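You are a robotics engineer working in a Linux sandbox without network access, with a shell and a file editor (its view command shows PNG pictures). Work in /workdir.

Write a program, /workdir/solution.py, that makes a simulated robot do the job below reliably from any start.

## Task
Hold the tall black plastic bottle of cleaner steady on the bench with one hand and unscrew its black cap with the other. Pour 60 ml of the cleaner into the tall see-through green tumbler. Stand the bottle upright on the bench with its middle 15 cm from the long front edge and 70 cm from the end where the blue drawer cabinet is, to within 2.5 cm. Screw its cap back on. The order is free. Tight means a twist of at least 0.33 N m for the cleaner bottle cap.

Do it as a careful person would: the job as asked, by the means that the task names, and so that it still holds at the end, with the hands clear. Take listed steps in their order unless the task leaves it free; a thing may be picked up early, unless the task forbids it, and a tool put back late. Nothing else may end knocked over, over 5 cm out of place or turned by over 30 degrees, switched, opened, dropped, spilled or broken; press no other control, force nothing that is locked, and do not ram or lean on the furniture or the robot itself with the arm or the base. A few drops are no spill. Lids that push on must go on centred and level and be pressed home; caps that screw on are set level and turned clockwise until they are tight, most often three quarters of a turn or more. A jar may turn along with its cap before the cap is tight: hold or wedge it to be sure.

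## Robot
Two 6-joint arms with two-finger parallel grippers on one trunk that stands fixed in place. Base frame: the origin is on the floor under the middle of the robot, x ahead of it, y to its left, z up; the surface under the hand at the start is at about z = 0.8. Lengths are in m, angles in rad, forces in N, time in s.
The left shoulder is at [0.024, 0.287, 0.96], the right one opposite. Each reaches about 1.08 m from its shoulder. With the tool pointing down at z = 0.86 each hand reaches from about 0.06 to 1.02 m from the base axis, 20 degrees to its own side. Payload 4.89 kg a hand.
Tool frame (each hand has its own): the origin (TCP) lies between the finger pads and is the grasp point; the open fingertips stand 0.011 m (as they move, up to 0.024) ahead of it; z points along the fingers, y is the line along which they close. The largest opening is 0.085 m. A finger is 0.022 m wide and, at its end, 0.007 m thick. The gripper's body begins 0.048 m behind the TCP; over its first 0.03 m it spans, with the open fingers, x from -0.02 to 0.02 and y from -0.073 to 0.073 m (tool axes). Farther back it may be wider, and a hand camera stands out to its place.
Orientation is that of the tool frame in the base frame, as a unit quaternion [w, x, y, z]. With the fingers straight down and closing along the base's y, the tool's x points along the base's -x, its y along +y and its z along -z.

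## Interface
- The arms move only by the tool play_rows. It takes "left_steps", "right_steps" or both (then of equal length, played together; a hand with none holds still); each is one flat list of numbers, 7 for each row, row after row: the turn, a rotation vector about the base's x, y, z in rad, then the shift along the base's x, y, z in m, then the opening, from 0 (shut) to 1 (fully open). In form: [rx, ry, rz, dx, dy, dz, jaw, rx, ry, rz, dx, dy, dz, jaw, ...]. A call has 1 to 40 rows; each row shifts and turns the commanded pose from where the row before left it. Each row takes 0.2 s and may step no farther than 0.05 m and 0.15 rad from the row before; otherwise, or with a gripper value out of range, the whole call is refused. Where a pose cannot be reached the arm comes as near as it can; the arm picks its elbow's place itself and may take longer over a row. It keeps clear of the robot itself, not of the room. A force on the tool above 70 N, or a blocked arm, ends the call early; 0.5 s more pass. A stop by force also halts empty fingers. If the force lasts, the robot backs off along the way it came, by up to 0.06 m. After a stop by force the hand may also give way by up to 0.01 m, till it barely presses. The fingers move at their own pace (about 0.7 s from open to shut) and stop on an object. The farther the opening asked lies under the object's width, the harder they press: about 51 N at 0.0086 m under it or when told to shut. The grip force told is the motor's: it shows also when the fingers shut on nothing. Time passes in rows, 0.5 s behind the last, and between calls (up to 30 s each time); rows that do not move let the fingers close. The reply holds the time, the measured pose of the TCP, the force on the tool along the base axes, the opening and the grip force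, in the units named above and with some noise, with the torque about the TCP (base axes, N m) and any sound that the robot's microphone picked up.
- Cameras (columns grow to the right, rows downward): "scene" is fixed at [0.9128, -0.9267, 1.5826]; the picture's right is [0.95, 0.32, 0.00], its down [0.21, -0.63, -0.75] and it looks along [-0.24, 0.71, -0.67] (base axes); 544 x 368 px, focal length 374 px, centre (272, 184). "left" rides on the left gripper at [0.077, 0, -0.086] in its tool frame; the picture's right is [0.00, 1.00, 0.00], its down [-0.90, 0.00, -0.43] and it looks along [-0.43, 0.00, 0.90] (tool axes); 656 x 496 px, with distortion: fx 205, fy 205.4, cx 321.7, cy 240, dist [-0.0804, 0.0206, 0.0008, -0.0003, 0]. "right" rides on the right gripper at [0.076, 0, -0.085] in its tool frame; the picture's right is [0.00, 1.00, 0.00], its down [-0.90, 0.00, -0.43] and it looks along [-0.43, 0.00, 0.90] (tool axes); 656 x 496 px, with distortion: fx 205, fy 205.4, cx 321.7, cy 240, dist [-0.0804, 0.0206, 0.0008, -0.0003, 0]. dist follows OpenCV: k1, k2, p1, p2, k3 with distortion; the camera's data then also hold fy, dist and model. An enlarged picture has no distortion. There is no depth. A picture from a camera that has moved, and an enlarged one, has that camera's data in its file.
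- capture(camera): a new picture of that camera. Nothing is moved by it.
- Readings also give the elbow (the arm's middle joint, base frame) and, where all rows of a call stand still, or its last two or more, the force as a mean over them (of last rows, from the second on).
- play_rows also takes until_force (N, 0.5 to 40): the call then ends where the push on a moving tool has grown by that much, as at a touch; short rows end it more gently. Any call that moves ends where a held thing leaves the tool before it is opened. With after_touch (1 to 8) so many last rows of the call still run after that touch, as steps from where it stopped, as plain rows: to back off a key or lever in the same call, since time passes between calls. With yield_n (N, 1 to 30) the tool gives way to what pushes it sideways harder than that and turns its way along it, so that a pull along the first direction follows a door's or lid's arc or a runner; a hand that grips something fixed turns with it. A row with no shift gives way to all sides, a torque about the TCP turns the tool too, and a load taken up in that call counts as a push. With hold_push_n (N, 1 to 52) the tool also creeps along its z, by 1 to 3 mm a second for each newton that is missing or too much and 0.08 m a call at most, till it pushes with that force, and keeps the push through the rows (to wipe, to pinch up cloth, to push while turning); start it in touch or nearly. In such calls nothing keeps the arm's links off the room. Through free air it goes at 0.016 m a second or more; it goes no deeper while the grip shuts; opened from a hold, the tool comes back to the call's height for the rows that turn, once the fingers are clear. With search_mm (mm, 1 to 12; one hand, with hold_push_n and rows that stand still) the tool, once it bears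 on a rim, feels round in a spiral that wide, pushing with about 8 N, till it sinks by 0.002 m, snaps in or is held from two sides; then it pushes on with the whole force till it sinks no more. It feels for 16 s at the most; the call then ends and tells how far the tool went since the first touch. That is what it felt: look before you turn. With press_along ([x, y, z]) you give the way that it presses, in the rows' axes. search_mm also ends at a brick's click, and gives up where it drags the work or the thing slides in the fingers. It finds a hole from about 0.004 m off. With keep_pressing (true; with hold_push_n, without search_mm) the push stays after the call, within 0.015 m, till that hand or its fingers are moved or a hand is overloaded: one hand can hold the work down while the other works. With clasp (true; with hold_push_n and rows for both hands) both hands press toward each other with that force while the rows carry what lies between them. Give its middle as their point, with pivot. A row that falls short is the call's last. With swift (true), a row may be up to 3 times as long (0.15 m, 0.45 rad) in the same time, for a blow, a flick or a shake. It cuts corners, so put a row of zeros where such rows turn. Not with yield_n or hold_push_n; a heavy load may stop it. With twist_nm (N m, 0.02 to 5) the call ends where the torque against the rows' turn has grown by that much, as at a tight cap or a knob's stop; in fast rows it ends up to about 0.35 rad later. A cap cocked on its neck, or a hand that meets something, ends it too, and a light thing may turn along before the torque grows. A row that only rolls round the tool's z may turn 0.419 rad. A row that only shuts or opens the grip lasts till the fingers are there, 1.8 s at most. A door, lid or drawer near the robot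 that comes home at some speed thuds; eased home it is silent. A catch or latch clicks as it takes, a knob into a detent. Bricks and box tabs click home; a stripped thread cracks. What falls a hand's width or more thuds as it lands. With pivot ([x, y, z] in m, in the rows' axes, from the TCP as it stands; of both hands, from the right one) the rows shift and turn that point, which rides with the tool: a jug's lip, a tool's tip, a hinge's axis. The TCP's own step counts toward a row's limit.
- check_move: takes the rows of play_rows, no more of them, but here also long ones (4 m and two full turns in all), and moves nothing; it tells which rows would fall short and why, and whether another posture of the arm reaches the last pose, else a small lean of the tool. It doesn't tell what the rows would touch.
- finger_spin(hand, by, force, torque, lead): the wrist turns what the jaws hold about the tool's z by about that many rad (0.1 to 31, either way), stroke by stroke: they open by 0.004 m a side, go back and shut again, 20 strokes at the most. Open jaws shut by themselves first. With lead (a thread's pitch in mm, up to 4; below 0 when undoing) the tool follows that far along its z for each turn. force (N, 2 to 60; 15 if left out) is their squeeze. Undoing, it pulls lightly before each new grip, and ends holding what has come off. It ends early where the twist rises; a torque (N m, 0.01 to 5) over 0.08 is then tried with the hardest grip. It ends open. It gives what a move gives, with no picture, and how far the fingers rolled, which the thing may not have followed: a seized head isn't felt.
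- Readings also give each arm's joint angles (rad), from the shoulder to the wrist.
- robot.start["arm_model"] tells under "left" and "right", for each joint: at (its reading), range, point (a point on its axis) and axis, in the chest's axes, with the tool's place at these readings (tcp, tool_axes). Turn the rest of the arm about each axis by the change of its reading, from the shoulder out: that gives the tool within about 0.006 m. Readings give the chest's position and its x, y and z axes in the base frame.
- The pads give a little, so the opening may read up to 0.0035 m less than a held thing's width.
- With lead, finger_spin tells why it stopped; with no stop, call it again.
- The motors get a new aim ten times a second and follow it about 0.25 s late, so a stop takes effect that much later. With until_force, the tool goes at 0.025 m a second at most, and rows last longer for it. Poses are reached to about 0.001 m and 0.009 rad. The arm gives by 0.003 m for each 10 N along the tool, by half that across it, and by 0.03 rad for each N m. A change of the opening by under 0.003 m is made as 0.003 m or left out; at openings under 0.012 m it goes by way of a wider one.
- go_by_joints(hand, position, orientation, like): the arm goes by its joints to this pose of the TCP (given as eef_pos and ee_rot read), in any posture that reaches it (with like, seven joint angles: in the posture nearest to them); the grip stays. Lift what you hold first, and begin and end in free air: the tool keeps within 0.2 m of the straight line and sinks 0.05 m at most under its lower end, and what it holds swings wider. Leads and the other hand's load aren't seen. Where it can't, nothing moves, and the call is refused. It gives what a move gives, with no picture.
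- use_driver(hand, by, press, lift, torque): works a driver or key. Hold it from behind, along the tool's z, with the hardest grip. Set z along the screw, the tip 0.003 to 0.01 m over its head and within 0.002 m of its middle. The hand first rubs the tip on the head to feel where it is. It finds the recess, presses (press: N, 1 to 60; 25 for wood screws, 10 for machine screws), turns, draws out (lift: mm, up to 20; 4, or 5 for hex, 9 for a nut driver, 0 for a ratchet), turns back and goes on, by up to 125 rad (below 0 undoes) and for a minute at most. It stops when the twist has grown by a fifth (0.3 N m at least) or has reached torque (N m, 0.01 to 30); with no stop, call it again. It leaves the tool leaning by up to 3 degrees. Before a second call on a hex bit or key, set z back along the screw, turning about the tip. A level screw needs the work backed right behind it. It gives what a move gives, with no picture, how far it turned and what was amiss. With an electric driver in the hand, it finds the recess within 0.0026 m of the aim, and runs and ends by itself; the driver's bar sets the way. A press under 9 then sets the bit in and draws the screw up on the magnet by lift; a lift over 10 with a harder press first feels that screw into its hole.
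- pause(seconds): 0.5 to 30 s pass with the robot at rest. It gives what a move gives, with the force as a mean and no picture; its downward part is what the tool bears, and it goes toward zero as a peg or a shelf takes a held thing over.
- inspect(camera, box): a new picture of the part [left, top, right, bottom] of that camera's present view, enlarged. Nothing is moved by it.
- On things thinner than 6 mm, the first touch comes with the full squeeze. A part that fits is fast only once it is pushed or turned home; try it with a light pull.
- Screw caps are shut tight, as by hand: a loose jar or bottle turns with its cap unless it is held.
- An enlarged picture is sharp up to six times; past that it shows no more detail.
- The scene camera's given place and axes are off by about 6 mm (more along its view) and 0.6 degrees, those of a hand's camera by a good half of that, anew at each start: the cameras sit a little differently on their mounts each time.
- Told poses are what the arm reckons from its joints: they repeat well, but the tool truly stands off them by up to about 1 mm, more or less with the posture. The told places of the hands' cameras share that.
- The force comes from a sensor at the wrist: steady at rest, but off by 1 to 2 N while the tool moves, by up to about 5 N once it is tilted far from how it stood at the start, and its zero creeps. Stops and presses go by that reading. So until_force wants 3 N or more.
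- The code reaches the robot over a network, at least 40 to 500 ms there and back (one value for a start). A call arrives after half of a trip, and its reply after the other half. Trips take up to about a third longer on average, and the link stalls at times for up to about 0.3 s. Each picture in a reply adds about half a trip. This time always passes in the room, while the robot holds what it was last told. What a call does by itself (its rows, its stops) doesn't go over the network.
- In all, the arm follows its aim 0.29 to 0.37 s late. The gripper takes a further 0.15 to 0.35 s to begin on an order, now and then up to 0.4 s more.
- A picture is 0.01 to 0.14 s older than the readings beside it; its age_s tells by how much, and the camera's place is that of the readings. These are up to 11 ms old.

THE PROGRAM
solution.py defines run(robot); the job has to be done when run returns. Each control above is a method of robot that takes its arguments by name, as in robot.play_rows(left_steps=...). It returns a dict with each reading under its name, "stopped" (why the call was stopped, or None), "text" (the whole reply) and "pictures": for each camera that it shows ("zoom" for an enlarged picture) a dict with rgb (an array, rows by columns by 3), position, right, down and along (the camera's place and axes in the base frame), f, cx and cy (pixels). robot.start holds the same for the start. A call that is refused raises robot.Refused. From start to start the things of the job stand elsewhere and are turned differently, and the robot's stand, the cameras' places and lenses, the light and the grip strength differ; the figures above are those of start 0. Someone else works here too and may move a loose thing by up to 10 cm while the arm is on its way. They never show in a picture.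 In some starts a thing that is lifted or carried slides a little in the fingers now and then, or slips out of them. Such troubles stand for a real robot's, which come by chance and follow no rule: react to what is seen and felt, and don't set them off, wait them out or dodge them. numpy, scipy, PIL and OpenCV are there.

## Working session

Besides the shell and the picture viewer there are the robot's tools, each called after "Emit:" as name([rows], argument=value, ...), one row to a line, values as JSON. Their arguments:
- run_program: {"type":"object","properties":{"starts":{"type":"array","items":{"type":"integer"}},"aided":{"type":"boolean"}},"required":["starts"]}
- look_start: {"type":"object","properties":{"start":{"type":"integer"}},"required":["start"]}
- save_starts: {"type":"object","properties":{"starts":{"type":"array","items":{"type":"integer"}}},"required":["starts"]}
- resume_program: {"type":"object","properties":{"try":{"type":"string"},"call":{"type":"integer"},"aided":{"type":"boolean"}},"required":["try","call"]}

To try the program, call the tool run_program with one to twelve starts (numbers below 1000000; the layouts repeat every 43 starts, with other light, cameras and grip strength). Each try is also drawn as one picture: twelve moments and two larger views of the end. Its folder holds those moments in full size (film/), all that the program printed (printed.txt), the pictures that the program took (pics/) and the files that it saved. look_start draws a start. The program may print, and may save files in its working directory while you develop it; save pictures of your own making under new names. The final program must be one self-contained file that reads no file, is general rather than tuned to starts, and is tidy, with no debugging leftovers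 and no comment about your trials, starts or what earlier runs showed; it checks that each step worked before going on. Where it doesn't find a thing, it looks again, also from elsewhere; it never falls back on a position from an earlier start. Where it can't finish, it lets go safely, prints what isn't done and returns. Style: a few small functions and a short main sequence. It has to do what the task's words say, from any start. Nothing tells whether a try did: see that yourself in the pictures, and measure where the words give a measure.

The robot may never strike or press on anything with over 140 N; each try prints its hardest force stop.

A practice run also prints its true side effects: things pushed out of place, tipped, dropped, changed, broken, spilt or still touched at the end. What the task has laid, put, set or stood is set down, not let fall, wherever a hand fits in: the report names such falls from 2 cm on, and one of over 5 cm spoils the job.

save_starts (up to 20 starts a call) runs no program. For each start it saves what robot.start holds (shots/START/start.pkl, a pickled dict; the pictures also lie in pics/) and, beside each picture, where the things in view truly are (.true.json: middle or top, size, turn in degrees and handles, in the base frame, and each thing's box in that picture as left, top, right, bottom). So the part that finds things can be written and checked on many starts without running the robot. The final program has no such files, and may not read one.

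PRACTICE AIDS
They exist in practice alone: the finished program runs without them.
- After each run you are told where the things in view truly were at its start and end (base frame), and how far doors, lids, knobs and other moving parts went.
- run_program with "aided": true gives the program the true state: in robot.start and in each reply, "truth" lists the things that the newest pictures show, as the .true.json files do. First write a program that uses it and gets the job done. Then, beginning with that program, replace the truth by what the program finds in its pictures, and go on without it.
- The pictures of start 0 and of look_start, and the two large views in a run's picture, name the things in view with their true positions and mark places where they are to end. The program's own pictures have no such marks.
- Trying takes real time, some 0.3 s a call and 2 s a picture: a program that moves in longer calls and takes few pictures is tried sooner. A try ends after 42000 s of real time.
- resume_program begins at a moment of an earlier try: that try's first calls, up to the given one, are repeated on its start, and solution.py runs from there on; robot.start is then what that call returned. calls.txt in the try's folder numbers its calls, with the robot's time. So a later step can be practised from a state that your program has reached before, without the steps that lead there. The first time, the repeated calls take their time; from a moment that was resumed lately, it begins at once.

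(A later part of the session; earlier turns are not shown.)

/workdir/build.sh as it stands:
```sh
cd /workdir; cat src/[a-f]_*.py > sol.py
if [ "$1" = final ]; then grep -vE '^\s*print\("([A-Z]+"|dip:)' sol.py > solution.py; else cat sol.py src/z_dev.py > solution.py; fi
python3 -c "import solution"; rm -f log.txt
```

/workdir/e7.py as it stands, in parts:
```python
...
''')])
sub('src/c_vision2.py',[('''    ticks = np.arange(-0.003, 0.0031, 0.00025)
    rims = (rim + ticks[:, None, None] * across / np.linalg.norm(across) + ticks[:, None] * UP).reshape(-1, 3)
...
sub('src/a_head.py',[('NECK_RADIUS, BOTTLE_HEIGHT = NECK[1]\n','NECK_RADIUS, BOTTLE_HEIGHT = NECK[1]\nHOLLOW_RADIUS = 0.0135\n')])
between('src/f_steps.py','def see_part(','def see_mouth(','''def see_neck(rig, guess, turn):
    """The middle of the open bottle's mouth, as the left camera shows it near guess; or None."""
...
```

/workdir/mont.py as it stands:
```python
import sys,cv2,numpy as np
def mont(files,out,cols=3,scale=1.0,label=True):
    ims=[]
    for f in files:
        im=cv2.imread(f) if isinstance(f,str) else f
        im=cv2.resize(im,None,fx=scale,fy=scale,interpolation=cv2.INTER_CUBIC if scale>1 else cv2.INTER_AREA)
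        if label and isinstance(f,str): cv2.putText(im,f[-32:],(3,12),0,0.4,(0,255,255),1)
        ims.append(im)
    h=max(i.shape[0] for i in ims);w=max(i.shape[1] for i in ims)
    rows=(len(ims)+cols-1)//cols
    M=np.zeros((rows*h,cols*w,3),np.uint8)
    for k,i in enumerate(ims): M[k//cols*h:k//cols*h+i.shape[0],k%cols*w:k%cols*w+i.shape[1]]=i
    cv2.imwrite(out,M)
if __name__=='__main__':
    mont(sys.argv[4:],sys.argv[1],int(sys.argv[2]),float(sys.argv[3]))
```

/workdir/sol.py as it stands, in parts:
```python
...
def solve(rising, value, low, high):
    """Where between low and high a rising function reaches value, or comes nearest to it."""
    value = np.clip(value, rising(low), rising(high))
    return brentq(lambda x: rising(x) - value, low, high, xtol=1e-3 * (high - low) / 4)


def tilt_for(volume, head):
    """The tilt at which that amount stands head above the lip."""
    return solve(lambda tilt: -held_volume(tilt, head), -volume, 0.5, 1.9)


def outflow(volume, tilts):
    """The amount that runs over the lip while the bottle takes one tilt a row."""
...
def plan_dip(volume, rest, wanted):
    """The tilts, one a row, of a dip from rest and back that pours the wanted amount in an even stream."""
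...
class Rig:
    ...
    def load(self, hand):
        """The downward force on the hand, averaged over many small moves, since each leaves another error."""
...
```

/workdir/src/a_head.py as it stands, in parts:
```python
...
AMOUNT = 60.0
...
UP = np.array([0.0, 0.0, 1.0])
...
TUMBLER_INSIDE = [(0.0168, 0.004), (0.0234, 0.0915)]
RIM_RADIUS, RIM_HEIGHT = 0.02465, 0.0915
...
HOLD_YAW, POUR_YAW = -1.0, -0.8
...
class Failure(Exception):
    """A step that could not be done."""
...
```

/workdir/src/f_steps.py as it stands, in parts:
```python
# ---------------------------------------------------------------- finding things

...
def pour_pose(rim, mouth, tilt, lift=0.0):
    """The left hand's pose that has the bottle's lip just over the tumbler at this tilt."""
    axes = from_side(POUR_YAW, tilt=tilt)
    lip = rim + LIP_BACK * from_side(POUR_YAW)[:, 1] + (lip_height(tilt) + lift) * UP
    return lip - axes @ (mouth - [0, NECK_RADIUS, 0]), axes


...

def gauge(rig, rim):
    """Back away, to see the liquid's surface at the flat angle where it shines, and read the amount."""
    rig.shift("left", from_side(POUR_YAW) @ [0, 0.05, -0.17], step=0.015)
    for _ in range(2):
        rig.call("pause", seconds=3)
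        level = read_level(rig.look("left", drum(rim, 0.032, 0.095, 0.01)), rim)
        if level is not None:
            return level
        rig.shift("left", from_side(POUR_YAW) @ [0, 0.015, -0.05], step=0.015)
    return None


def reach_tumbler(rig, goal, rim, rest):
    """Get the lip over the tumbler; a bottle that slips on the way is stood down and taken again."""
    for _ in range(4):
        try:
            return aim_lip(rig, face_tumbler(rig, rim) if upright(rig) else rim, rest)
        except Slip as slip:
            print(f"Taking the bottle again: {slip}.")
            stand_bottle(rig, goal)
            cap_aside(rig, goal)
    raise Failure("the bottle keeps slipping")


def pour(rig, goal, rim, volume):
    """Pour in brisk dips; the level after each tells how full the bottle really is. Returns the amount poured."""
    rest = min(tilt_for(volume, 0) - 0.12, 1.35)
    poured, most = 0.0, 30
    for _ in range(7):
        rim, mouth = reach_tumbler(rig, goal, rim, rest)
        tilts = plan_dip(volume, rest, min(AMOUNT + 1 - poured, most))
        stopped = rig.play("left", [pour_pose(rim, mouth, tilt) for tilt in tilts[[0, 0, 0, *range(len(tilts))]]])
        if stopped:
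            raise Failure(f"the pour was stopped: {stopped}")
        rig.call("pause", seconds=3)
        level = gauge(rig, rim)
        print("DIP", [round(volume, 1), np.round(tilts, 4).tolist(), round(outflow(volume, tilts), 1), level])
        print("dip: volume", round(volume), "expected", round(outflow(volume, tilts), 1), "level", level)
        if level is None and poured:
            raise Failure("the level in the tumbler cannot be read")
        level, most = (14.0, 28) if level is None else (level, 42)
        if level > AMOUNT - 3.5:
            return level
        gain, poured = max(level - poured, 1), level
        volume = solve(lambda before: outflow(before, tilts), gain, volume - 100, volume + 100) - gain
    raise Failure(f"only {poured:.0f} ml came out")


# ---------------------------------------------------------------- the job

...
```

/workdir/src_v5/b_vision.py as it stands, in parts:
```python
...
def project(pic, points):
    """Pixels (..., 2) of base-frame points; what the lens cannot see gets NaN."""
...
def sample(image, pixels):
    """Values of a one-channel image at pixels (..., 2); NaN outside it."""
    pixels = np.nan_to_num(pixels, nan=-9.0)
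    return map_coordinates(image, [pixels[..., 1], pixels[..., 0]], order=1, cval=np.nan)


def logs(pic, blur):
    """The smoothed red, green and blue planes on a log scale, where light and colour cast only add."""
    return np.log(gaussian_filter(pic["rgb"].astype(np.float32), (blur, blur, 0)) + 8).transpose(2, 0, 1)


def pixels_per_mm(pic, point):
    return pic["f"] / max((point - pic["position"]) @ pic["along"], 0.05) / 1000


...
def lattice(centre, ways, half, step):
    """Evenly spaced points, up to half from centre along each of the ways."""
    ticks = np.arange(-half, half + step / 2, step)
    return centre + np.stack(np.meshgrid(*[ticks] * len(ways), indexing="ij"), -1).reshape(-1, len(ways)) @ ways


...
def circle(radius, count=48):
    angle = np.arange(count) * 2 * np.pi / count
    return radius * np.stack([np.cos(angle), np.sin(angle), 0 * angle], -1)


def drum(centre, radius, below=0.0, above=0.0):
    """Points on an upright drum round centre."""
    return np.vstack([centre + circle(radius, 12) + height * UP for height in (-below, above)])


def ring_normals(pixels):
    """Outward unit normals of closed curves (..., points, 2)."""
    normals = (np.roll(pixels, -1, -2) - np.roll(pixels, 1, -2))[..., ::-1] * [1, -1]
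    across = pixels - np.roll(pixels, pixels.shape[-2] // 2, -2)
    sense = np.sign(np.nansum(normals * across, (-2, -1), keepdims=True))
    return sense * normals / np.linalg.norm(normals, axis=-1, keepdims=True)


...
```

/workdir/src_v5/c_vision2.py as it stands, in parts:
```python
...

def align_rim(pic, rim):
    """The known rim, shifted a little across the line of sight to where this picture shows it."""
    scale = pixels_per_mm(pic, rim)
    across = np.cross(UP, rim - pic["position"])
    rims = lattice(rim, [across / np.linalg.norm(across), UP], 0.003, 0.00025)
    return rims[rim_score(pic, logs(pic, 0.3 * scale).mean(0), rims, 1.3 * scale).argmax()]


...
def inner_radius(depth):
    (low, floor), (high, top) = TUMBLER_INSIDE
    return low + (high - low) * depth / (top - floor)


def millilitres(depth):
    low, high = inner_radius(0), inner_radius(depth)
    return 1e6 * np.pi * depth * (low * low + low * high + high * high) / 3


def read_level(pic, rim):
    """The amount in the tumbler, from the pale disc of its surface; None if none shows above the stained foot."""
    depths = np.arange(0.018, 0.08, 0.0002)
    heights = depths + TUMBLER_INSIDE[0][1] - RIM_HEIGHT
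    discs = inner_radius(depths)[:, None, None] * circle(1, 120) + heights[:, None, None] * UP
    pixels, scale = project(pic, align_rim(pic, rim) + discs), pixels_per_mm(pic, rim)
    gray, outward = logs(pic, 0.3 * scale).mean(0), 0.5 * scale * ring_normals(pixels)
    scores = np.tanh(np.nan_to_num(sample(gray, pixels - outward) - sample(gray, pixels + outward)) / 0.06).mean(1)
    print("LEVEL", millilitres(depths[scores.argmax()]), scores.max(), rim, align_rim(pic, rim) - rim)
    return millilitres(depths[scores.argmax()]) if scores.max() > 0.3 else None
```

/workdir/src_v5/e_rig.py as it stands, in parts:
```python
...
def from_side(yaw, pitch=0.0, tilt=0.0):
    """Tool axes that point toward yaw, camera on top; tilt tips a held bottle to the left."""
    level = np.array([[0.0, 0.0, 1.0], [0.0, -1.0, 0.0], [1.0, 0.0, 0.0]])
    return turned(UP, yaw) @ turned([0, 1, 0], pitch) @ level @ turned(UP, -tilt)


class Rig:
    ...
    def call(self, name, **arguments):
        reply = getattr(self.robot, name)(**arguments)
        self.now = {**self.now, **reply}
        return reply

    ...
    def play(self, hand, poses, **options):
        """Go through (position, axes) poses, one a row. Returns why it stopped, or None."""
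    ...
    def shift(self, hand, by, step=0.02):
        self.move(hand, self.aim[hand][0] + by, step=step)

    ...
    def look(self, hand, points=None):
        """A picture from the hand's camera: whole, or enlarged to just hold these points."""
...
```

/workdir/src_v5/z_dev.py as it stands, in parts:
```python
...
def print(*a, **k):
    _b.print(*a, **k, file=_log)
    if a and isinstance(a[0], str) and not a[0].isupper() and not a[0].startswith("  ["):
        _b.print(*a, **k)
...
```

```bash
cd /workdir; python3 - <<'EOF'
import re
p='src/c_vision2.py'; s=open(p).read()
a=s.index('def read_level'); b=s.index('# ------', a) if '# ------' in s[a:] else len(s)
new='''def read_level(pic, rim):
    """The amount in the tumbler, from the pale disc of its surface above the stained foot, and how clearly it shows."""
    depths = np.arange(0.018, 0.08, 0.0002)
    heights = depths + TUMBLER_INSIDE[0][1] - RIM_HEIGHT
    discs = inner_radius(depths)[:, None, None] * circle(1, 120) + heights[:, None, None] * UP
    middles = lattice(align_rim(pic, rim), [across_sight(pic, rim)], 0.0005, 0.0005)
    pixels, scale = project(pic, middles[:, None, None] + discs), pixels_per_mm(pic, rim)
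    gray, outward = logs(pic, 0.3 * scale).mean(0), 0.5 * scale * ring_normals(pixels)
    steps = np.nan_to_num(sample(gray, pixels - outward) - sample(gray, pixels + outward))
    scores = np.tanh(steps / 0.06).mean(-1).max(0)
    print("LEVEL", millilitres(depths[scores.argmax()]), scores.max(), rim, align_rim(pic, rim) - rim)
    return millilitres(depths[scores.argmax()]), scores.max()


'''
s=s[:a]+new+s[b:]
s=s.replace('''def align_rim(pic, rim):
    """The known rim, shifted a little across the line of sight to where this picture shows it."""
    scale = pixels_per_mm(pic, rim)
    across = np.cross(UP, rim - pic["position"])
    rims = lattice(rim, [across / np.linalg.norm(across), UP], 0.003, 0.00025)
''','''def across_sight(pic, point):
    across = np.cross(UP, point - pic["position"])
    return across / np.linalg.norm(across)


def align_rim(pic, rim):
    """The known rim, shifted a little across the line of sight to where this picture shows it."""
    scale = pixels_per_mm(pic, rim)
    rims = lattice(rim, [across_sight(pic, rim), UP], 0.003, 0.00025)
''')
open(p,'w').write(s)

p='src/f_steps.py'; s=open(p).read()
a=s.index('def gauge'); b=s.index('def reach_tumbler')
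s=s[:a]+'''def gauge(rig, rim):
    """Back away, to where the liquid's surface shines, and read the amount. A faint one has to show twice; or None."""
    faint = []
    for away in ([0, 0.05, -0.17], [0, 0.015, -0.05], [0, -0.02, 0.025]):
        rig.shift("left", from_side(POUR_YAW) @ away, step=0.015)
        rig.call("pause", seconds=3)
        level, score = read_level(rig.look("left", drum(rim, 0.032, 0.095, 0.01)), rim)
        if score > 0.36 or score > 0.24 and any(abs(level - other) < 3 for other in faint):
            return level
        faint += [level] * bool(score > 0.24)
    return None


'''+s[b:]
a=s.index('def pour(rig'); b=s.index('# ---------------------------------------------------------------- the job')
s=s[:a]+'''def dip_bottle(rig, rim, mouth, tilts):
    """Tip the bottle about its lip through the tilts and let the liquid settle."""
    stopped = rig.play("left", [pour_pose(rim, mouth, tilt) for tilt in tilts[[0, 0, 0, *range(len(tilts))]]])
    if stopped:
        raise Failure(f"the pour was stopped: {stopped}")
    rig.call("pause", seconds=3)


def pour(rig, goal, rim, volume):
    """Pour in brisk dips; the level after each tells how full the bottle really is. Returns the amount poured."""
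    rest = min(tilt_for(volume, 0) - 0.12, 1.35)
    poured, unread, most = 0.0, [rest], 33
    for _ in range(7):
        gain = outflow(volume, unread)
        if poured + gain > AMOUNT - 3.5:
            raise Failure(f"the level cannot be read, though about {poured + gain:.0f} ml should have come out")
        rim, mouth = reach_tumbler(rig, goal, rim, rest)
        tilts = plan_dip(volume - gain, rest, min(AMOUNT + 1 - poured - gain, most))
        dip_bottle(rig, rim, mouth, tilts)
        level, unread, most = gauge(rig, rim), [*unread, *tilts], 18
        print("DIP", [round(volume, 1), np.round(unread, 4).tolist(), round(outflow(volume, unread), 1), level])
        print("dip: volume", round(volume), "expected", round(outflow(volume, unread), 1), "level", level)
        if level is None:
            continue
        if level > AMOUNT - 3.5:
            return level
        gain = max(level - poured, 1)
        volume = solve(lambda before: outflow(before, unread), gain, volume - 100, volume + 100) - gain
        poured, unread, most = level, [rest], 42
    raise Failure(f"only {poured:.0f} ml came out")


'''+s[b:]
open(p,'w').write(s)
EOF
cat src/b_vision.py | sed -n 1,110p; cat src/e_rig.py src/z_dev.py
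```

```text
# ---------------------------------------------------------------- pictures

def project(pic, points):
    """Pixels (..., 2) of base-frame points; what the lens cannot see gets NaN."""
    rel = np.asarray(points) - pic["position"]
    depth = rel @ pic["along"]
    depth = np.where(depth > 0.01, depth, np.nan)
    x, y = rel @ pic["right"] / depth, rel @ pic["down"] / depth
    k1, k2, p1, p2, k3 = pic.get("dist", np.zeros(5))
    r2 = x * x + y * y
    gain = np.where(r2 < 6, 1 + r2 * (k1 + r2 * (k2 + r2 * k3)), np.nan)
    u = x * gain + 2 * p1 * x * y + p2 * (r2 + 2 * x * x)
    v = y * gain + 2 * p2 * x * y + p1 * (r2 + 2 * y * y)
    return np.stack([pic["cx"] + pic["f"] * u, pic["cy"] + pic.get("fy", pic["f"]) * v], -1)


def sample(image, pixels):
    """Values of a one-channel image at pixels (..., 2); NaN outside it."""
    pixels = np.nan_to_num(pixels, nan=-9.0)
    return map_coordinates(image, [pixels[..., 1], pixels[..., 0]], order=1, cval=np.nan)


def logs(pic, blur):
    """The smoothed red, green and blue planes on a log scale, where light and colour cast only add."""
    return np.log(gaussian_filter(pic["rgb"].astype(np.float32), (blur, blur, 0)) + 8).transpose(2, 0, 1)


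def pixels_per_mm(pic, point):
    return pic["f"] / max((point - pic["position"]) @ pic["along"], 0.05) / 1000


def at_height(point, z):
    return np.array([point[0], point[1], z])


def lattice(centre, ways, half, step):
    """Evenly spaced points, up to half from centre along each of the ways."""
    ticks = np.arange(-half, half + step / 2, step)
    return centre + np.stack(np.meshgrid(*[ticks] * len(ways), indexing="ij"), -1).reshape(-1, len(ways)) @ ways


def plane(centre, half, step):
    """A level square grid of points round centre; rows go along x, columns along y."""
    points = lattice(centre, np.eye(3)[:2], half, step)
    return points.reshape(round(len(points) ** 0.5), -1, 3)


def circle(radius, count=48):
    angle = np.arange(count) * 2 * np.pi / count
    return radius * np.stack([np.cos(angle), np.sin(angle), 0 * angle], -1)


def drum(centre, radius, below=0.0, above=0.0):
    """Points on an upright drum round centre."""
    return np.vstack([centre + circle(radius, 12) + height * UP for height in (-below, above)])


def ring_normals(pixels):
    """Outward unit normals of closed curves (..., points, 2)."""
    normals = (np.roll(pixels, -1, -2) - np.roll(pixels, 1, -2))[..., ::-1] * [1, -1]
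    across = pixels - np.roll(pixels, pixels.shape[-2] // 2, -2)
    sense = np.sign(np.nansum(normals * across, (-2, -1), keepdims=True))
    return sense * normals / np.linalg.norm(normals, axis=-1, keepdims=True)


def peaks(scores, grid, count, apart):
    """The grid points of the highest local maxima, best first."""
    top = np.flatnonzero(scores == cv2.dilate(scores, np.ones((2 * apart + 1,) * 2, np.uint8)))
    return grid.reshape(-1, 3)[top[np.argsort(-scores.ravel()[top])[:count]]]


def climb(score, start):
    """The local maximum of score within millimetres of start, and its value."""
    simplex = np.vstack([start, start + 0.001 * np.eye(len(start))])
    best = minimize(lambda x: -score(x), start, method="Nelder-Mead",
                    options=dict(initial_simplex=simplex, xatol=5e-5, fatol=1e-3, maxfev=150))
    return best.x, -best.fun


# ---------------------------------------------------------------- the bench

def wood_map(pic, grid):
    """1 where the grid shows orange wood, 0 where it shows something else, NaN out of view."""
    red, _, blue = logs(pic, 1.0)
    warmth = sample(red - blue, project(pic, grid))
    seen = np.isfinite(warmth)
    scaled = np.clip(warmth[seen] * 150, 0, 255).astype(np.uint8)
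    split = cv2.threshold(scaled, 0, 1, cv2.THRESH_OTSU)[0] / 150
    return np.where(seen, warmth > split, np.nan)


def wood_starts(wood, grid, run=12):
    """In each column, the first point where a run of other things gives way to a run of wood."""
    sums = np.lib.stride_tricks.sliding_window_view(wood, run, axis=0).mean(-1)
    rise = np.nan_to_num(sums[run:] - sums[:-run])
    points = []
    for column in np.flatnonzero(rise.max(0) > 0.9):
        first = np.argmax(rise[:, column] > 0.9)
        row = first + np.argmax(rise[first:first + run, column]) + run
        points.append((grid[row, column, :2] + grid[row - 1, column, :2]) / 2)
    return np.reshape(points, (-1, 2))


def straight_edge(points, inward, least):
    """The line that most points lie on as (normal, offset), with the normal near inward; or None."""
    if len(points) < least:
        return None
    angles = np.arctan2(inward[1], inward[0]) + np.linspace(-0.4, 0.4, 161)
    normals = np.stack([np.cos(angles), np.sin(angles)], -1)
    away = normals @ points.T
# ---------------------------------------------------------------- the robot

def turned(axis, angle):
    return Rotation.from_rotvec(angle * np.asarray(axis, float)).as_matrix()


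def from_above(yaw):
    """Tool axes that point down; at yaw 0 the camera is on the robot's side."""
    return turned(UP, yaw) @ np.diag([-1.0, 1.0, -1.0])


def from_side(yaw, pitch=0.0, tilt=0.0):
    """Tool axes that point toward yaw, camera on top; tilt tips a held bottle to the left."""
    level = np.array([[0.0, 0.0, 1.0], [0.0, -1.0, 0.0], [1.0, 0.0, 0.0]])
    return turned(UP, yaw) @ turned([0, 1, 0], pitch) @ level @ turned(UP, -tilt)


class Rig:
    """The robot with its latest readings, its commanded poses and what is known of its cameras."""

    def __init__(self, robot):
        self.robot, self.now, hands = robot, robot.start, ("left", "right")
        self.aim = {hand: self.pose(hand) for hand in hands}
        self.jaw = {hand: min(1.0, self.width(hand) / FULL_OPENING) for hand in hands}
        self.lens = {hand: (robot.start["pictures"][hand], *self.pose(hand)) for hand in hands}
        self.camera_error = {hand: np.zeros(3) for hand in hands}

    def call(self, name, **arguments):
        reply = getattr(self.robot, name)(**arguments)
        self.now = {**self.now, **reply}
        return reply

    def pose(self, hand):
        turn = Rotation.from_quat(np.roll(self.now[hand + "_ee_rot"], -1))
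        return np.array(self.now[hand + "_eef_pos"]), turn.as_matrix()

    def width(self, hand):
        return self.now[hand + "_width"]

    def holds(self, hand):
        """Whether the left fingers are shut on the bottle's body, or the right ones on its cap."""
        low, high = (0.060, 0.070) if hand == "left" else (0.028, 0.036)
        return low < self.width(hand) < high and self.jaw[hand] * FULL_OPENING < low

    def play(self, hand, poses, **options):
        """Go through (position, axes) poses, one a row. Returns why it stopped, or None."""
        rows = [[*Rotation.from_matrix(b[1] @ a[1].T).as_rotvec(), *(b[0] - a[0]), self.jaw[hand]]
                for a, b in zip([self.aim[hand], *poses], poses)]
        for first in range(0, len(rows), 40):
            steps = np.ravel(rows[first:first + 40]).tolist()
            stopped = self.call("play_rows", **{hand + "_steps": steps}, **options)["stopped"]
            if stopped:
                break
        self.aim[hand] = self.pose(hand) if stopped or "hold_push_n" in options else poses[-1]
        if stopped and "left the tool" in stopped:
            raise Slip(f"the {hand} hand lost its hold")
        return stopped

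    def line(self, hand, position, axes=None, step=0.04, swing=0.12):
        """The poses of a straight way from where the hand is."""
        here, now = self.aim[hand]
        turn = np.zeros(3) if axes is None else Rotation.from_matrix(axes @ now.T).as_rotvec()
        count = int(max(np.linalg.norm(position - here) / step, np.linalg.norm(turn) / swing)) + 1
        return [(here + k / count * (position - here), turned(turn, k / count) @ now) for k in range(1, count + 1)]

    def move(self, hand, position, axes=None, step=0.04, swing=0.12):
        """Go straight through free air, and arrive."""
        stopped = self.play(hand, self.line(hand, position, axes, step, swing))
        if stopped or np.linalg.norm(self.pose(hand)[0] - position) > 0.01:
            raise Failure(f"the {hand} hand did not get to {np.round(position, 2)}: {stopped or 'out of reach'}")

    def shift(self, hand, by, step=0.02):
        self.move(hand, self.aim[hand][0] + by, step=step)

    def feel(self, hand, position, force):
        """Go slowly toward position; true if it was stopped on the way, as by a touch."""
        axes = self.aim[hand][1]
        stopped = self.play(hand, self.line(hand, position, step=0.003), until_force=force)
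        self.aim[hand] = self.aim[hand][0], axes
        return bool(stopped)

    def grip(self, hand, opening):
        self.jaw[hand] = opening / FULL_OPENING
        self.play(hand, [self.aim[hand]])

    def spin(self, by, torque):
        """Turn the cap along its thread with the right hand."""
        reply = self.call("finger_spin", hand="right", by=by, force=30, torque=torque, lead=np.sign(by) * PITCH_MM)
        self.aim["right"] = self.pose("right")
        print("SPIN", reply["stopped"], reply.get("fingers rolled"), self.pose("right")[0], self.width("right"), self.width("left"))
        return reply

    def load(self, hand):
        """The downward force on the hand, averaged over many small moves, since each leaves another error."""
        forces = []
        for k in range(24):
            self.shift(hand, 0.004 * (-1) ** k * UP)
            forces.append(-self.now[hand + "_ft_force"][2])
        print("LOAD", hand, np.mean(forces), np.std(forces))
        return np.mean(forces)

    def look(self, hand, points=None):
        """A picture from the hand's camera: whole, or enlarged to just hold these points."""
        here, axes = self.pose(hand)
        lens, then, axes_then = self.lens[hand]
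        pixels = np.array([np.nan]) if points is None else project(lens, (points - here) @ axes @ axes_then.T + then)
        if np.isfinite(pixels).any():
            size = np.array(lens["rgb"].shape[1::-1])
            low, high = np.clip(np.nanmin(pixels, 0), 0, size), np.clip(np.nanmax(pixels, 0), 0, size)
            half = size * max(((high - low) / size).max(), 1 / 6) / 2
            middle = np.clip((low + high) / 2, half, size - half)
            box = [int(edge) for edge in (*(middle - half), *(middle + half))]
            pic = self.call("inspect", camera=hand, box=box)["pictures"]["zoom"]
        else:
            pic = self.call("capture", camera=hand)["pictures"][hand]
        return {**pic, "position": pic["position"] - axes @ self.camera_error[hand]}




# ---- development logging
np.set_printoptions(precision=4, suppress=True, linewidth=200)
import pickle as _pickle, builtins as _b
_log = open("log.txt", "a", buffering=1)
def print(*a, **k):
    _b.print(*a, **k, file=_log)
    if a and isinstance(a[0], str) and not a[0].isupper() and not a[0].startswith("  ["):
        _b.print(*a, **k)
_call = Rig.call
_count = [0]
def _logged(self, name, **arguments):
    reply = _call(self, name, **arguments)
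    _count[0] += 1
    if reply.get("stopped"):
        print(f"  [{_count[0]} t={self.now.get('time_s')} {name} stopped: {reply['stopped']}]")
    if "sound" in reply.get("text", "") or "heard" in reply.get("text", ""):
        print(f"  [{_count[0]} SOUND", [l for l in reply["text"].splitlines() if "sound" in l or "heard" in l])
    for cam, pic in (reply.get("pictures") or {}).items():
        things = {t["name"][-7:]: (t["centre"], t["tilt"]) for t in reply.get("truth", []) if t["name"] in ("cleaner bottle", "cleaner bottle cap", "rinse tumbler")}
        _pickle.dump((pic, {k: v for k, v in self.now.items() if k != "pictures"}), open(f"p{_count[0]}.pkl", "wb"))
        print(f"  [p{_count[0]} t={self.now.get('time_s')} {arguments.get('camera')} {things or ''}]")
    return reply
Rig.call = _logged
def resumed(robot, left=None, right=None):
    start = dict(robot.start)
    start.update(robot.pause(seconds=0.5))
    start["pictures"] = {h: robot.capture(camera=h)["pictures"][h] for h in ("left", "right")}
    robot.start = start
    rig = Rig(robot)
    if left is not None: rig.jaw["left"] = left
    if right is not None: rig.jaw["right"] = right
    return rig
```

```bash
cd /workdir; sh build.sh; cat > g5.py <<'EOF'
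import pickle,io,contextlib,time
from sol import *
S=pickle.load(open('gset.pkl','rb'))
out=[]
for name,p,rim in S:
    t=time.time()
    with contextlib.redirect_stdout(io.StringIO()):
        l,s=read_level(p,rim)
    out.append((name,l,s))
print(time.time()-t)
for n,l,s in out:
    if s<0.45: print(n,round(l,1),round(s,2))
print(sum(s>0.36 for n,l,s in out),len(out))
EOF
python3 g5.py
```

```text
0.10174107551574707
129/126 33.3 0.43
132/128 19.8 0.19
132/132 19.8 0.15
133/127 24.3 0.3
133/131 24.7 0.36
134/129 27.0 0.21
134/132 21.3 0.13
136/129 33.8 0.34
137/131 32.9 0.42
138/128 20.4 0.2
138/131 70.8 0.26
139/129 27.9 0.32
141/126 35.5 0.41
142/127 20.9 0.26
142/130 21.1 0.32
102/128 36.4 0.37
106/130 32.0 0.34
109/125 27.4 0.14
109/129 35.9 0.08
109/144 52.1 0.36
109/158 60.2 0.36
109/161 59.9 0.28
111/130 31.5 0.36
27/109 32.2 0.45
28/111 28.1 0.31
31/115 20.9 0.29
31/118 21.1 0.34
33/109 31.5 0.44
34/109 70.3 0.08
34/112 18.5 0.28
35/109 31.0 0.44
36/109 27.0 0.4
38/105 27.2 0.25
38/108 27.6 0.16
39/233 26.5 0.27
39/236 17.5 0.14
40/105 29.0 0.42
41/128 18.7 0.19
41/131 18.7 0.26
42/105 27.4 0.35
42/108 27.0 0.43
44/105 33.8 0.4
45/171 26.5 0.43
61/105 23.4 0.3
67/105 29.4 0.39
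71/105 34.0 0.14
71/108 25.6 0.24
71/121 31.5 0.38
74/174 33.1 0.4
75/105 28.5 0.42
101/105 34.7 0.34
182/105 27.6 0.38
105 136
```

Emit:
run_program(starts=[109,111,138,134])

```text
start 109: the program ran to its end; ended at 439 s after 234 calls; force stops 0; side effects: none; picture: runs/049_start109/film.png
truly, at the start (base frame, m): cleaner bottle middle [0.532, 0.094, 0.882], turned 96.0 degrees; rinse tumbler middle [0.947, 0.219, 0.846], turned -90.0 degrees; front bench strip top [0.53, 0.05, 0.8], turned -90.0 degrees; cleaner bottle cap middle [0.532, 0.094, 0.962], turned 96.0 degrees; wooden clay tool middle [0.824, -0.099, 0.805], turned -94.0 degrees; sculpting spatula middle [0.839, -0.127, 0.802], turned -84.0 degrees; airbrush handle middle [0.757, 0.124, 0.806], turned -6.0 degrees; steel pick middle [0.831, -0.117, 0.803], turned -85.0 degrees; spout cap middle [0.918, -0.265, 0.931], turned -90.0 degrees
truly, at the end (base frame, m): cleaner bottle middle [0.54, -0.051, 0.882], turned 89.0 degrees; rinse tumbler middle [0.947, 0.219, 0.846], turned -90.0 degrees; front bench strip top [0.53, 0.05, 0.8], turned -90.0 degrees; cleaner bottle cap middle [0.54, -0.051, 0.962], turned 106.0 degrees; airbrush handle middle [0.757, 0.124, 0.806], turned -6.0 degrees; big cleaning brush middle [0.789, -0.03, 0.804], turned -4.0 degrees; airbrush body middle [0.806, 0.103, 0.808], turned 101.0 degrees; air valve middle [0.786, 0.169, 0.806], turned 51.0 degrees; small plastic cup middle [0.817, 0.048, 0.816], turned 48.0 degrees; paper towel middle [0.825, 0.069, 0.803], its own corners [[0.7, 0.206, 0.8], [0.697, -0.048, 0.8], [0.949, -0.077, 0.8], [0.944, 0.19, 0.833]], 100% lying open; needle guide middle [0.829, 0.161, 0.803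], turned -174.0 degrees; wooden clay tool middle [0.824, -0.099, 0.805], turned -94.0 degrees; blue paintbrush middle [0.839, -0.035, 0.803], turned -57.0 degrees; steel pick middle [0.831, -0.117, 0.803], turned -85.0 degrees; sculpting spatula middle [0.839, -0.127, 0.802], turned -84.0 degrees; airbrush needle middle [0.87, 0.119, 0.801], turned 4.0 degrees
truly, parts that move: turntable plate turns from 0 (shut) to 360 (open) degrees: 0 at the start, 0 to 0 on the way, 0 at the end; spray trigger slides from 0 (shut) to 3 (open) mm: -0 at the start, -0 to -0 on the way, -0 at the end; regulator knob turns from 0 (shut) to 280 (open) degrees: 0 at the start, 0 to 0 on the way, 0 at the end; pliers handle turns from 0 (shut) to 28 (open) degrees: -0 at the start, -0 to -0 on the way, -0 at the end
dip: volume 204 expected 33.0 level None
dip: volume 204 expected 51.0 level 45.96199379668852
dip: volume 152 expected 15.0 level 60.15417756049097
Poured 60 ml.
Done.

start 111: the program ran to its end; ended at 343 s after 151 calls; force stops 0; side effects: none; picture: runs/049_start111/film.png
truly, at the start (base frame, m): cleaner bottle middle [0.53, -0.058, 0.882], turned -133.0 degrees; rinse tumbler middle [0.897, 0.068, 0.846], turned -90.0 degrees; front bench strip top [0.48, -0.1, 0.8], turned -90.0 degrees; spout cap middle [0.868, -0.415, 0.931], turned -90.0 degrees; cleaner bottle cap middle [0.53, -0.058, 0.962], turned -133.0 degrees; wash bottle middle [0.905, -0.415, 0.885], turned -90.0 degrees; soft side of the wash bottle middle [0.905, -0.452, 0.866], slid to -0.0 (shut 0.0, open 0.005); pliers handle middle [0.804, -0.298, 0.806], turned to -0.0 degrees (shut 0.0, open 28.0); pliers middle [0.797, -0.314, 0.805], turned -73.0 degrees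; sculpting spatula middle [0.789, -0.278, 0.802], turned -84.0 degrees; wooden clay tool middle [0.774, -0.249, 0.805], turned -94.0 degrees; steel pick middle [0.781, -0.267, 0.803], turned -85.0 degrees; unsanded toy head middle [0.9, -0.555, 0.89], turned -80.0 degrees; blank toy head middle [0.73, -0.735, 0.914], turned -90.0 degrees; small cleaning brush middle [0.724, -0.167, 0.803], turned -51.0 degrees; paper scrap middle [0.885, -0.32, 0.804], its own corners [[0.881, -0.305, 0.8], [0.881, -0.338, 0.8], [0.899, -0.345, 0.8], [0.895, -0.31, 0.8]], 100% lying open
truly, at the end (base frame, m): cleaner bottle middle [0.486, -0.202, 0.882], turned -132.0 degrees; rinse tumbler middle [0.897, 0.068, 0.846], turned -90.0 degrees; front bench strip top [0.48, -0.1, 0.8], turned -90.0 degrees; cleaner bottle cap middle [0.486, -0.202, 0.962], turned -147.0 degrees; airbrush handle middle [0.707, -0.026, 0.806], turned -6.0 degrees; big cleaning brush middle [0.739, -0.18, 0.804], turned -4.0 degrees; airbrush body middle [0.756, -0.047, 0.808], turned 101.0 degrees; air valve middle [0.736, 0.019, 0.806], turned 51.0 degrees; small plastic cup middle [0.767, -0.102, 0.816], turned -90.0 degrees; paper towel middle [0.775, -0.082, 0.803], its own corners [[0.65, 0.056, 0.8], [0.647, -0.198, 0.8], [0.899, -0.227, 0.8], [0.894, 0.04, 0.833]], 100% lying open; needle guide middle [0.779, 0.011, 0.803], turned -174.0 degrees; wooden clay tool middle [0.774, -0.249, 0.805], turned -94.0 degrees; blue paintbrush middle [0.789, -0.186, 0.803], turned -58.0 degrees; steel pick middle [0.781, -0.267, 0.803], turned -85.0 degrees; sculpting spatula middle [0.789, -0.278, 0.802], turned -84.0 degrees; needle case middle [0.784, 0.094, 0.808], turned 69.0 degrees
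truly, parts that move: soft side of the wash bottle slides from 0 (shut) to 5 (open) mm: -0 at the start, -0 to -0 on the way, -0 at the end; pliers handle turns from 0 (shut) to 28 (open) degrees: -0 at the start, -0 to -0 on the way, -0 at the end; turntable plate turns from 0 (shut) to 360 (open) degrees: 0 at the start, 0 to 0 on the way, 0 at the end; spray trigger slides from 0 (shut) to 3 (open) mm: -0 at the start, -0 to -0 on the way, -0 at the end; regulator knob turns from 0 (shut) to 280 (open) degrees: 0 at the start, 0 to 0 on the way, 0 at the end; compressor power key slides from 0 (shut) to 2 (open) mm: -0 at the start, -0 to -0 on the way, -0 at the end; drain lever turns from 0 (shut) to 90 (open) degrees: -0 at the start, -0 to -0 on the way, -0 at the end
dip: volume 223 expected 33.0 level 35.219259871301944
dip: volume 191 expected 25.8 level 59.06391641411805
Poured 59 ml.
Done.

start 138: the program ran to its end; ended at 350 s after 146 calls; force stops 0; side effects: none; picture: runs/049_start138/film.png
truly, at the start (base frame, m): cleaner bottle middle [0.494, 0.089, 0.882], turned -121.0 degrees; rinse tumbler middle [0.897, 0.219, 0.846], turned -90.0 degrees; front bench strip top [0.48, 0.05, 0.8], turned -90.0 degrees; cleaner bottle cap middle [0.494, 0.089, 0.962], turned -121.0 degrees; spout cap middle [0.868, -0.265, 0.931], turned -90.0 degrees; needle case middle [0.784, 0.245, 0.808], turned 69.0 degrees; wooden clay tool middle [0.774, -0.099, 0.805], turned -94.0 degrees; spray trigger middle [0.775, 0.65, 0.897], slid to -0.0 (shut 0.0, open 0.003); air valve middle [0.736, 0.169, 0.806], turned 51.0 degrees; sculpting spatula middle [0.789, -0.127, 0.802], turned -84.0 degrees; steel pick middle [0.781, -0.117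, 0.803], turned -85.0 degrees; pliers handle middle [0.804, -0.148, 0.806], turned to -0.0 degrees (shut 0.0, open 28.0); whole airbrush middle [0.764, 0.65, 0.877], turned -90.0 degrees
truly, at the end (base frame, m): cleaner bottle middle [0.482, -0.046, 0.882], turned -131.0 degrees; rinse tumbler middle [0.897, 0.219, 0.846], turned -90.0 degrees; front bench strip top [0.48, 0.05, 0.8], turned -90.0 degrees; cleaner bottle cap middle [0.482, -0.046, 0.962], turned -123.0 degrees; airbrush handle middle [0.707, 0.124, 0.806], turned -6.0 degrees; big cleaning brush middle [0.739, -0.03, 0.804], turned -4.0 degrees; small cleaning brush middle [0.724, -0.017, 0.803], turned -51.0 degrees; airbrush body middle [0.756, 0.103, 0.808], turned 101.0 degrees; air valve middle [0.736, 0.169, 0.806], turned 51.0 degrees; small plastic cup middle [0.767, 0.048, 0.816], turned -90.0 degrees; paper towel middle [0.775, 0.069, 0.803], its own corners [[0.65, 0.206, 0.8], [0.647, -0.048, 0.8], [0.899, -0.077, 0.8], [0.893, 0.19, 0.833]], 100% lying open; needle guide middle [0.779, 0.161, 0.803], turned -174.0 degrees; wooden clay tool middle [0.774, -0.099, 0.805], turned -94.0 degrees; blue paintbrush middle [0.789, -0.036, 0.803], turned -58.0 degrees; steel pick middle [0.781, -0.117, 0.803], turned -85.0 degrees; sculpting spatula middle [0.789, -0.127, 0.802], turned -84.0 degrees
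truly, parts that move: spray trigger slides from 0 (shut) to 3 (open) mm: -0 at the start, -0 to -0 on the way, -0 at the end; pliers handle turns from 0 (shut) to 28 (open) degrees: -0 at the start, -0 to -0 on the way, -0 at the end; turntable plate turns from 0 (shut) to 360 (open) degrees: 0 at the start, 0 to 0 on the way, 0 at the end; regulator knob turns from 0 (shut) to 280 (open) degrees: 0 at the start, 0 to 0 on the way, 0 at the end
dip: volume 185 expected 33.0 level 28.52921256286327
dip: volume 149 expected 32.5 level 62.63042461194365
Poured 63 ml.
Done.

start 134: the program ran to its end; ended at 360 s after 148 calls; force stops 0; side effects: none; picture: runs/049_start134/film.png
truly, at the start (base frame, m): cleaner bottle middle [0.507, -0.066, 0.882], turned 151.0 degrees; rinse tumbler middle [0.897, 0.069, 0.846], turned -90.0 degrees; front bench strip top [0.48, -0.1, 0.8], turned -90.0 degrees; cleaner bottle cap middle [0.507, -0.066, 0.962], turned 151.0 degrees; wooden clay tool middle [0.774, -0.249, 0.805], turned -94.0 degrees; big cleaning brush middle [0.739, -0.18, 0.804], turned -4.0 degrees; small cleaning brush middle [0.724, -0.167, 0.803], turned -51.0 degrees
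truly, at the end (base frame, m): cleaner bottle middle [0.49, -0.202, 0.882], turned 156.0 degrees; rinse tumbler middle [0.897, 0.069, 0.846], turned -90.0 degrees; front bench strip top [0.48, -0.1, 0.8], turned -90.0 degrees; cleaner bottle cap middle [0.49, -0.202, 0.962], turned 143.0 degrees; airbrush handle middle [0.707, -0.026, 0.806], turned -6.0 degrees; big cleaning brush middle [0.739, -0.18, 0.804], turned -4.0 degrees; small cleaning brush middle [0.724, -0.167, 0.803], turned -51.0 degrees; airbrush body middle [0.756, -0.047, 0.808], turned 101.0 degrees; air valve middle [0.736, 0.019, 0.806], turned 51.0 degrees; small plastic cup middle [0.767, -0.102, 0.816], turned -90.0 degrees; paper towel middle [0.775, -0.081, 0.803], its own corners [[0.65, 0.056, 0.8], [0.647, -0.198, 0.8], [0.899, -0.227, 0.8], [0.894, 0.04, 0.833]], 100% lying open; needle guide middle [0.779, 0.011, 0.803], turned -174.0 degrees; wooden clay tool middle [0.774, -0.249, 0.805], turned -94.0 degrees; blue paintbrush middle [0.789, -0.186, 0.803], turned -58.0 degrees; steel pick middle [0.781, -0.267, 0.803], turned -85.0 degrees; sculpting spatula middle [0.789, -0.277, 0.802], turned -84.0 degrees
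truly, parts that move: turntable plate turns from 0 (shut) to 360 (open) degrees: 0 at the start, 0 to 0 on the way, 0 at the end; spray trigger slides from 0 (shut) to 3 (open) mm: -0 at the start, -0 to -0 on the way, -0 at the end; regulator knob turns from 0 (shut) to 280 (open) degrees: 0 at the start, 0 to 0 on the way, 0 at the end; drain lever turns from 0 (shut) to 90 (open) degrees: -0 at the start, -0 to -0 on the way, -0 at the end; compressor power key slides from 0 (shut) to 2 (open) mm: -0 at the start, -0 to -0 on the way, -0 at the end; pliers handle turns from 0 (shut) to 28 (open) degrees: -0 at the start, -0 to -0 on the way, -0 at the end
dip: volume 215 expected 33.0 level 28.079041625616714
dip: volume 179 expected 32.9 level 59.88101987119905
Poured 60 ml.
Done.
```

```bash
cd /workdir; ls runs/049_start109 runs/049_start109/film | head -80; grep -v '^  \[p' runs/049_start109/log.txt | cut -c1-220 | sed -n 1,120p; cat cup.py
```

```text
runs/049_start109:
calls.txt
film
film.png
log.txt
p116.pkl
p118.pkl
p13.pkl
p15.pkl
p150.pkl
p161.pkl
p162.pkl
p164.pkl
p165.pkl
p167.pkl
p168.pkl
p17.pkl
p174.pkl
p177.pkl
p180.pkl
p182.pkl
p183.pkl
p185.pkl
p186.pkl
p19.pkl
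p192.pkl
p194.pkl
p195.pkl
p197.pkl
p198.pkl
p2.pkl
p204.pkl
p212.pkl
p215.pkl
p233.pkl
p4.pkl
p45.pkl
p47.pkl
p7.pkl
p79.pkl
p8.pkl
p84.pkl
p86.pkl
p88.pkl
p90.pkl
pics
printed.txt
solution.py

runs/049_start109/film:
00_0s.png
01_23s.png
02_40s.png
03_65s.png
04_82s.png
05_109s.png
06_129s.png
07_163s.png
08_227s.png
09_282s.png
10_339s.png
11_439s.png
EDGES (array([1.   , 0.005]), np.float64(0.3916644422384454)) (array([-0.005,  1.   ]), np.float64(-0.7541923345472065))
MIDDLE (array([1.    , 0.0033]), np.float64(0.39114773114804857))
GOAL [ 0.5413 -0.0515  0.8   ]
RIM [0.9493 0.2185 0.8915] [0.9439 0.2208 0.8968] 0.9761257767677307 0.14741862
FOUND [0.5355 0.0825 0.8   ] 0.60376215 [0.5345 0.0875 0.8   ] 0.5916555
BOTTLE [0.531 0.095 0.8  ] 0.5071173
BOTTLE [0.5345 0.091  0.8   ] 0.42033756
ERROR [ 0.0006 -0.0028  0.    ]
LOAD right -0.03333333333333331 0.2608745973749755
BOTTLE [0.533  0.0917 0.8   ] 0.37900415
BOTTLE [0.535  0.0922 0.8   ] 0.3541663
LOAD right 2.3083333333333336 0.2612735901098481
  [75 t=89.1 play_rows stopped: stopped in row 8 (right hand): the force on the tool changed by as much as was asked; the commanded pose now lies on the row's line, as far along as the tool got]
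SET [ 0.5407 -0.0516  0.9771] 186.70200475705064
BOTTLE [ 0.5478 -0.046   0.8   ] 0.3217317
FOUND [ 0.542  -0.0575  0.8   ] 0.63174576 [ 0.541  -0.0535  0.8   ] 0.68037194
BOTTLE [ 0.54   -0.0525  0.8   ] 0.5207184
BOTTLE [ 0.54  -0.053  0.8  ] 0.4764325
ERROR [ 0.0002 -0.0002  0.    ]
LOAD right -0.04583333333333334 0.26611270586392943
BOTTLE [ 0.5391 -0.0537  0.8   ] 0.4001083
BOTTLE [ 0.5391 -0.0547  0.8   ] 0.39778847
LOAD right 2.4625 0.25464435984329203
  [146 t=173.7 play_rows stopped: stopped in row 8 (right hand): the force on the tool changed by as much as was asked; the commanded pose now lies on the row's line, as far along as the tool got]
SET [ 0.5403 -0.0513  0.9767] 203.69147128780156
BOTTLE [ 0.5453 -0.049   0.8   ] 0.32349092
  [155 t=227.3 finger_spin stopped: it has come off its thread and is still held]
SPIN it has come off its thread and is still held -8.727 [ 0.5401 -0.052   0.9862] 0.0326 0.0651
RIM [0.9499 0.2208 0.8915] [0.9421 0.2218 0.8953] 0.8615409731864929 0.22448021
MOUTH [ 0.0742 -0.0009 -0.015 ] 0.7501123
NEAR [0.9453 0.2222 0.8919] 0.5698734521865845
MOUTH [ 0.0743 -0.0011 -0.0147] 0.7212072
NEAR [0.9458 0.2222 0.8921] 0.8671724200248718
LEVEL 33.34316548944833 0.15017568 [0.9458 0.2222 0.8921] [0.0003 0.0004 0.    ]
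LEVEL 31.490437346085212 0.19183813 [0.9458 0.2222 0.8921] [ 0.0003  0.0004 -0.0002]
LEVEL 32.41388978944102 0.20226628 [0.9458 0.2222 0.8921] [0.0001 0.0002 0.    ]
DIP [np.float64(203.7), [1.35, 1.35, 1.4208, 1.4916, 1.5624, 1.5656, 1.5689, 1.5721, 1.5753, 1.5785, 1.5818, 1.585, 1.5882, 1.5915, 1.5947, 1.5979, 1.6011, 1.5174, 1.4337, 1.35], np.float64(33.0), None]
dip: volume 204 expected 33.0 level None
MOUTH [ 0.074  -0.001  -0.0147] 0.7376836
NEAR [0.9453 0.2224 0.8918] 0.5778563022613525
MOUTH [ 0.0743 -0.001  -0.0149] 0.7283928
NEAR [0.9459 0.2223 0.892 ] 0.858905017375946
LEVEL 45.96199379668852 0.48783988 [0.9459 0.2223 0.892 ] [ 0.0001  0.0002 -0.0002]
DIP [np.float64(203.7), [1.35, 1.35, 1.4208, 1.4916, 1.5624, 1.5656, 1.5689, 1.5721, 1.5753, 1.5785, 1.5818, 1.585, 1.5882, 1.5915, 1.5947, 1.5979, 1.6011, 1.5174, 1.4337, 1.35, 1.35, 1.4327, 1.5153, 1.598, 1.6011, 1.604
dip: volume 204 expected 51.0 level 45.96199379668852
MOUTH [ 0.074  -0.0014 -0.0147] 0.744413
NEAR [0.9455 0.2224 0.8919] 0.5987479090690613
MOUTH [ 0.074  -0.0009 -0.0147] 0.71975946
NEAR [0.946  0.2221 0.8919] 0.8381974101066589
LEVEL 60.15417756049097 0.38484985 [0.946  0.2221 0.8919] [0.0003 0.0004 0.    ]
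DIP [np.float64(151.5), [1.35, 1.35, 1.44, 1.53, 1.62, 1.6231, 1.6262, 1.6293, 1.6324, 1.6356, 1.6387, 1.5425, 1.4462, 1.35], np.float64(15.0), np.float64(60.15417756049097)]
dip: volume 152 expected 15.0 level 60.15417756049097
Poured 60 ml.
STAND [0.1459 0.254  0.1028]
  [208 t=346.9 play_rows stopped: stopped in row 39 (left hand): the force on the tool changed by as much as was asked; the commanded pose now lies on the row's line, as far along as the tool got]
BOTTLE [ 0.5404 -0.0498  0.8   ] 0.4635759
BOTTLE [ 0.5404 -0.0498  0.8   ] 0.4508139
STAND [-0.001   0.0016  0.    ]
SEATED [-0.0008 -0.0017  0.0034] [0. 0. 0.]
SIDEWAYS [-3.4 -9.9  3.8]
  [226 t=424.0 finger_spin stopped: the twist at the wrist rose to the torque asked for]
SPIN the twist at the wrist rose to the torque asked for 5.358 [ 0.5397 -0.0504  0.9752] 0.0477 0.0629
BOTTLE [ 0.5403 -0.0505  0.8   ] 0.46369353
Done.
import sys,glob,json,cv2,numpy as np
from sol import project
from mont import mont
def load(f):
    j=json.load(open(f)); p={k:(np.array(v) if isinstance(v,list) else v) for k,v in j.items()}
    p['rgb']=cv2.imread(f[:-4]+'png')[:,:,::-1]; return p
if __name__=='__main__':
    d=sys.argv[1]; c=np.array([float(sys.argv[2]),float(sys.argv[3]),0.815])
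    ims=[]
    for f in sorted(glob.glob(d+'/pics/*.json')):
        if 'true' in f or 'scene' in f: continue
        p=load(f)
        X,Y=np.meshgrid(np.arange(0.09,-0.09,-0.0008),np.arange(0.09,-0.09,-0.0008),indexing='ij')
        P=c+np.stack([X,Y,0*X],-1)
        uv=project(p,P); u0=project(p,c); h,w=p['rgb'].shape[:2]
        if not(np.isfinite(u0).all() and 0<u0[0]<w and 0<u0[1]<h): continue
        uv=np.nan_to_num(uv,nan=-9).astype(np.float32)
        im=cv2.remap(np.ascontiguousarray(p['rgb'][:,:,::-1]),uv[...,0],uv[...,1],cv2.INTER_CUBIC)
        cv2.drawMarker(im,(112,112),(255,0,255),0,8)
        cv2.putText(im,f.split('/')[-1][:-5],(3,14),0,0.5,(0,255,255),1)
        ims.append(im)
    mont(ims,'v/cup.png',5,1.0)
```

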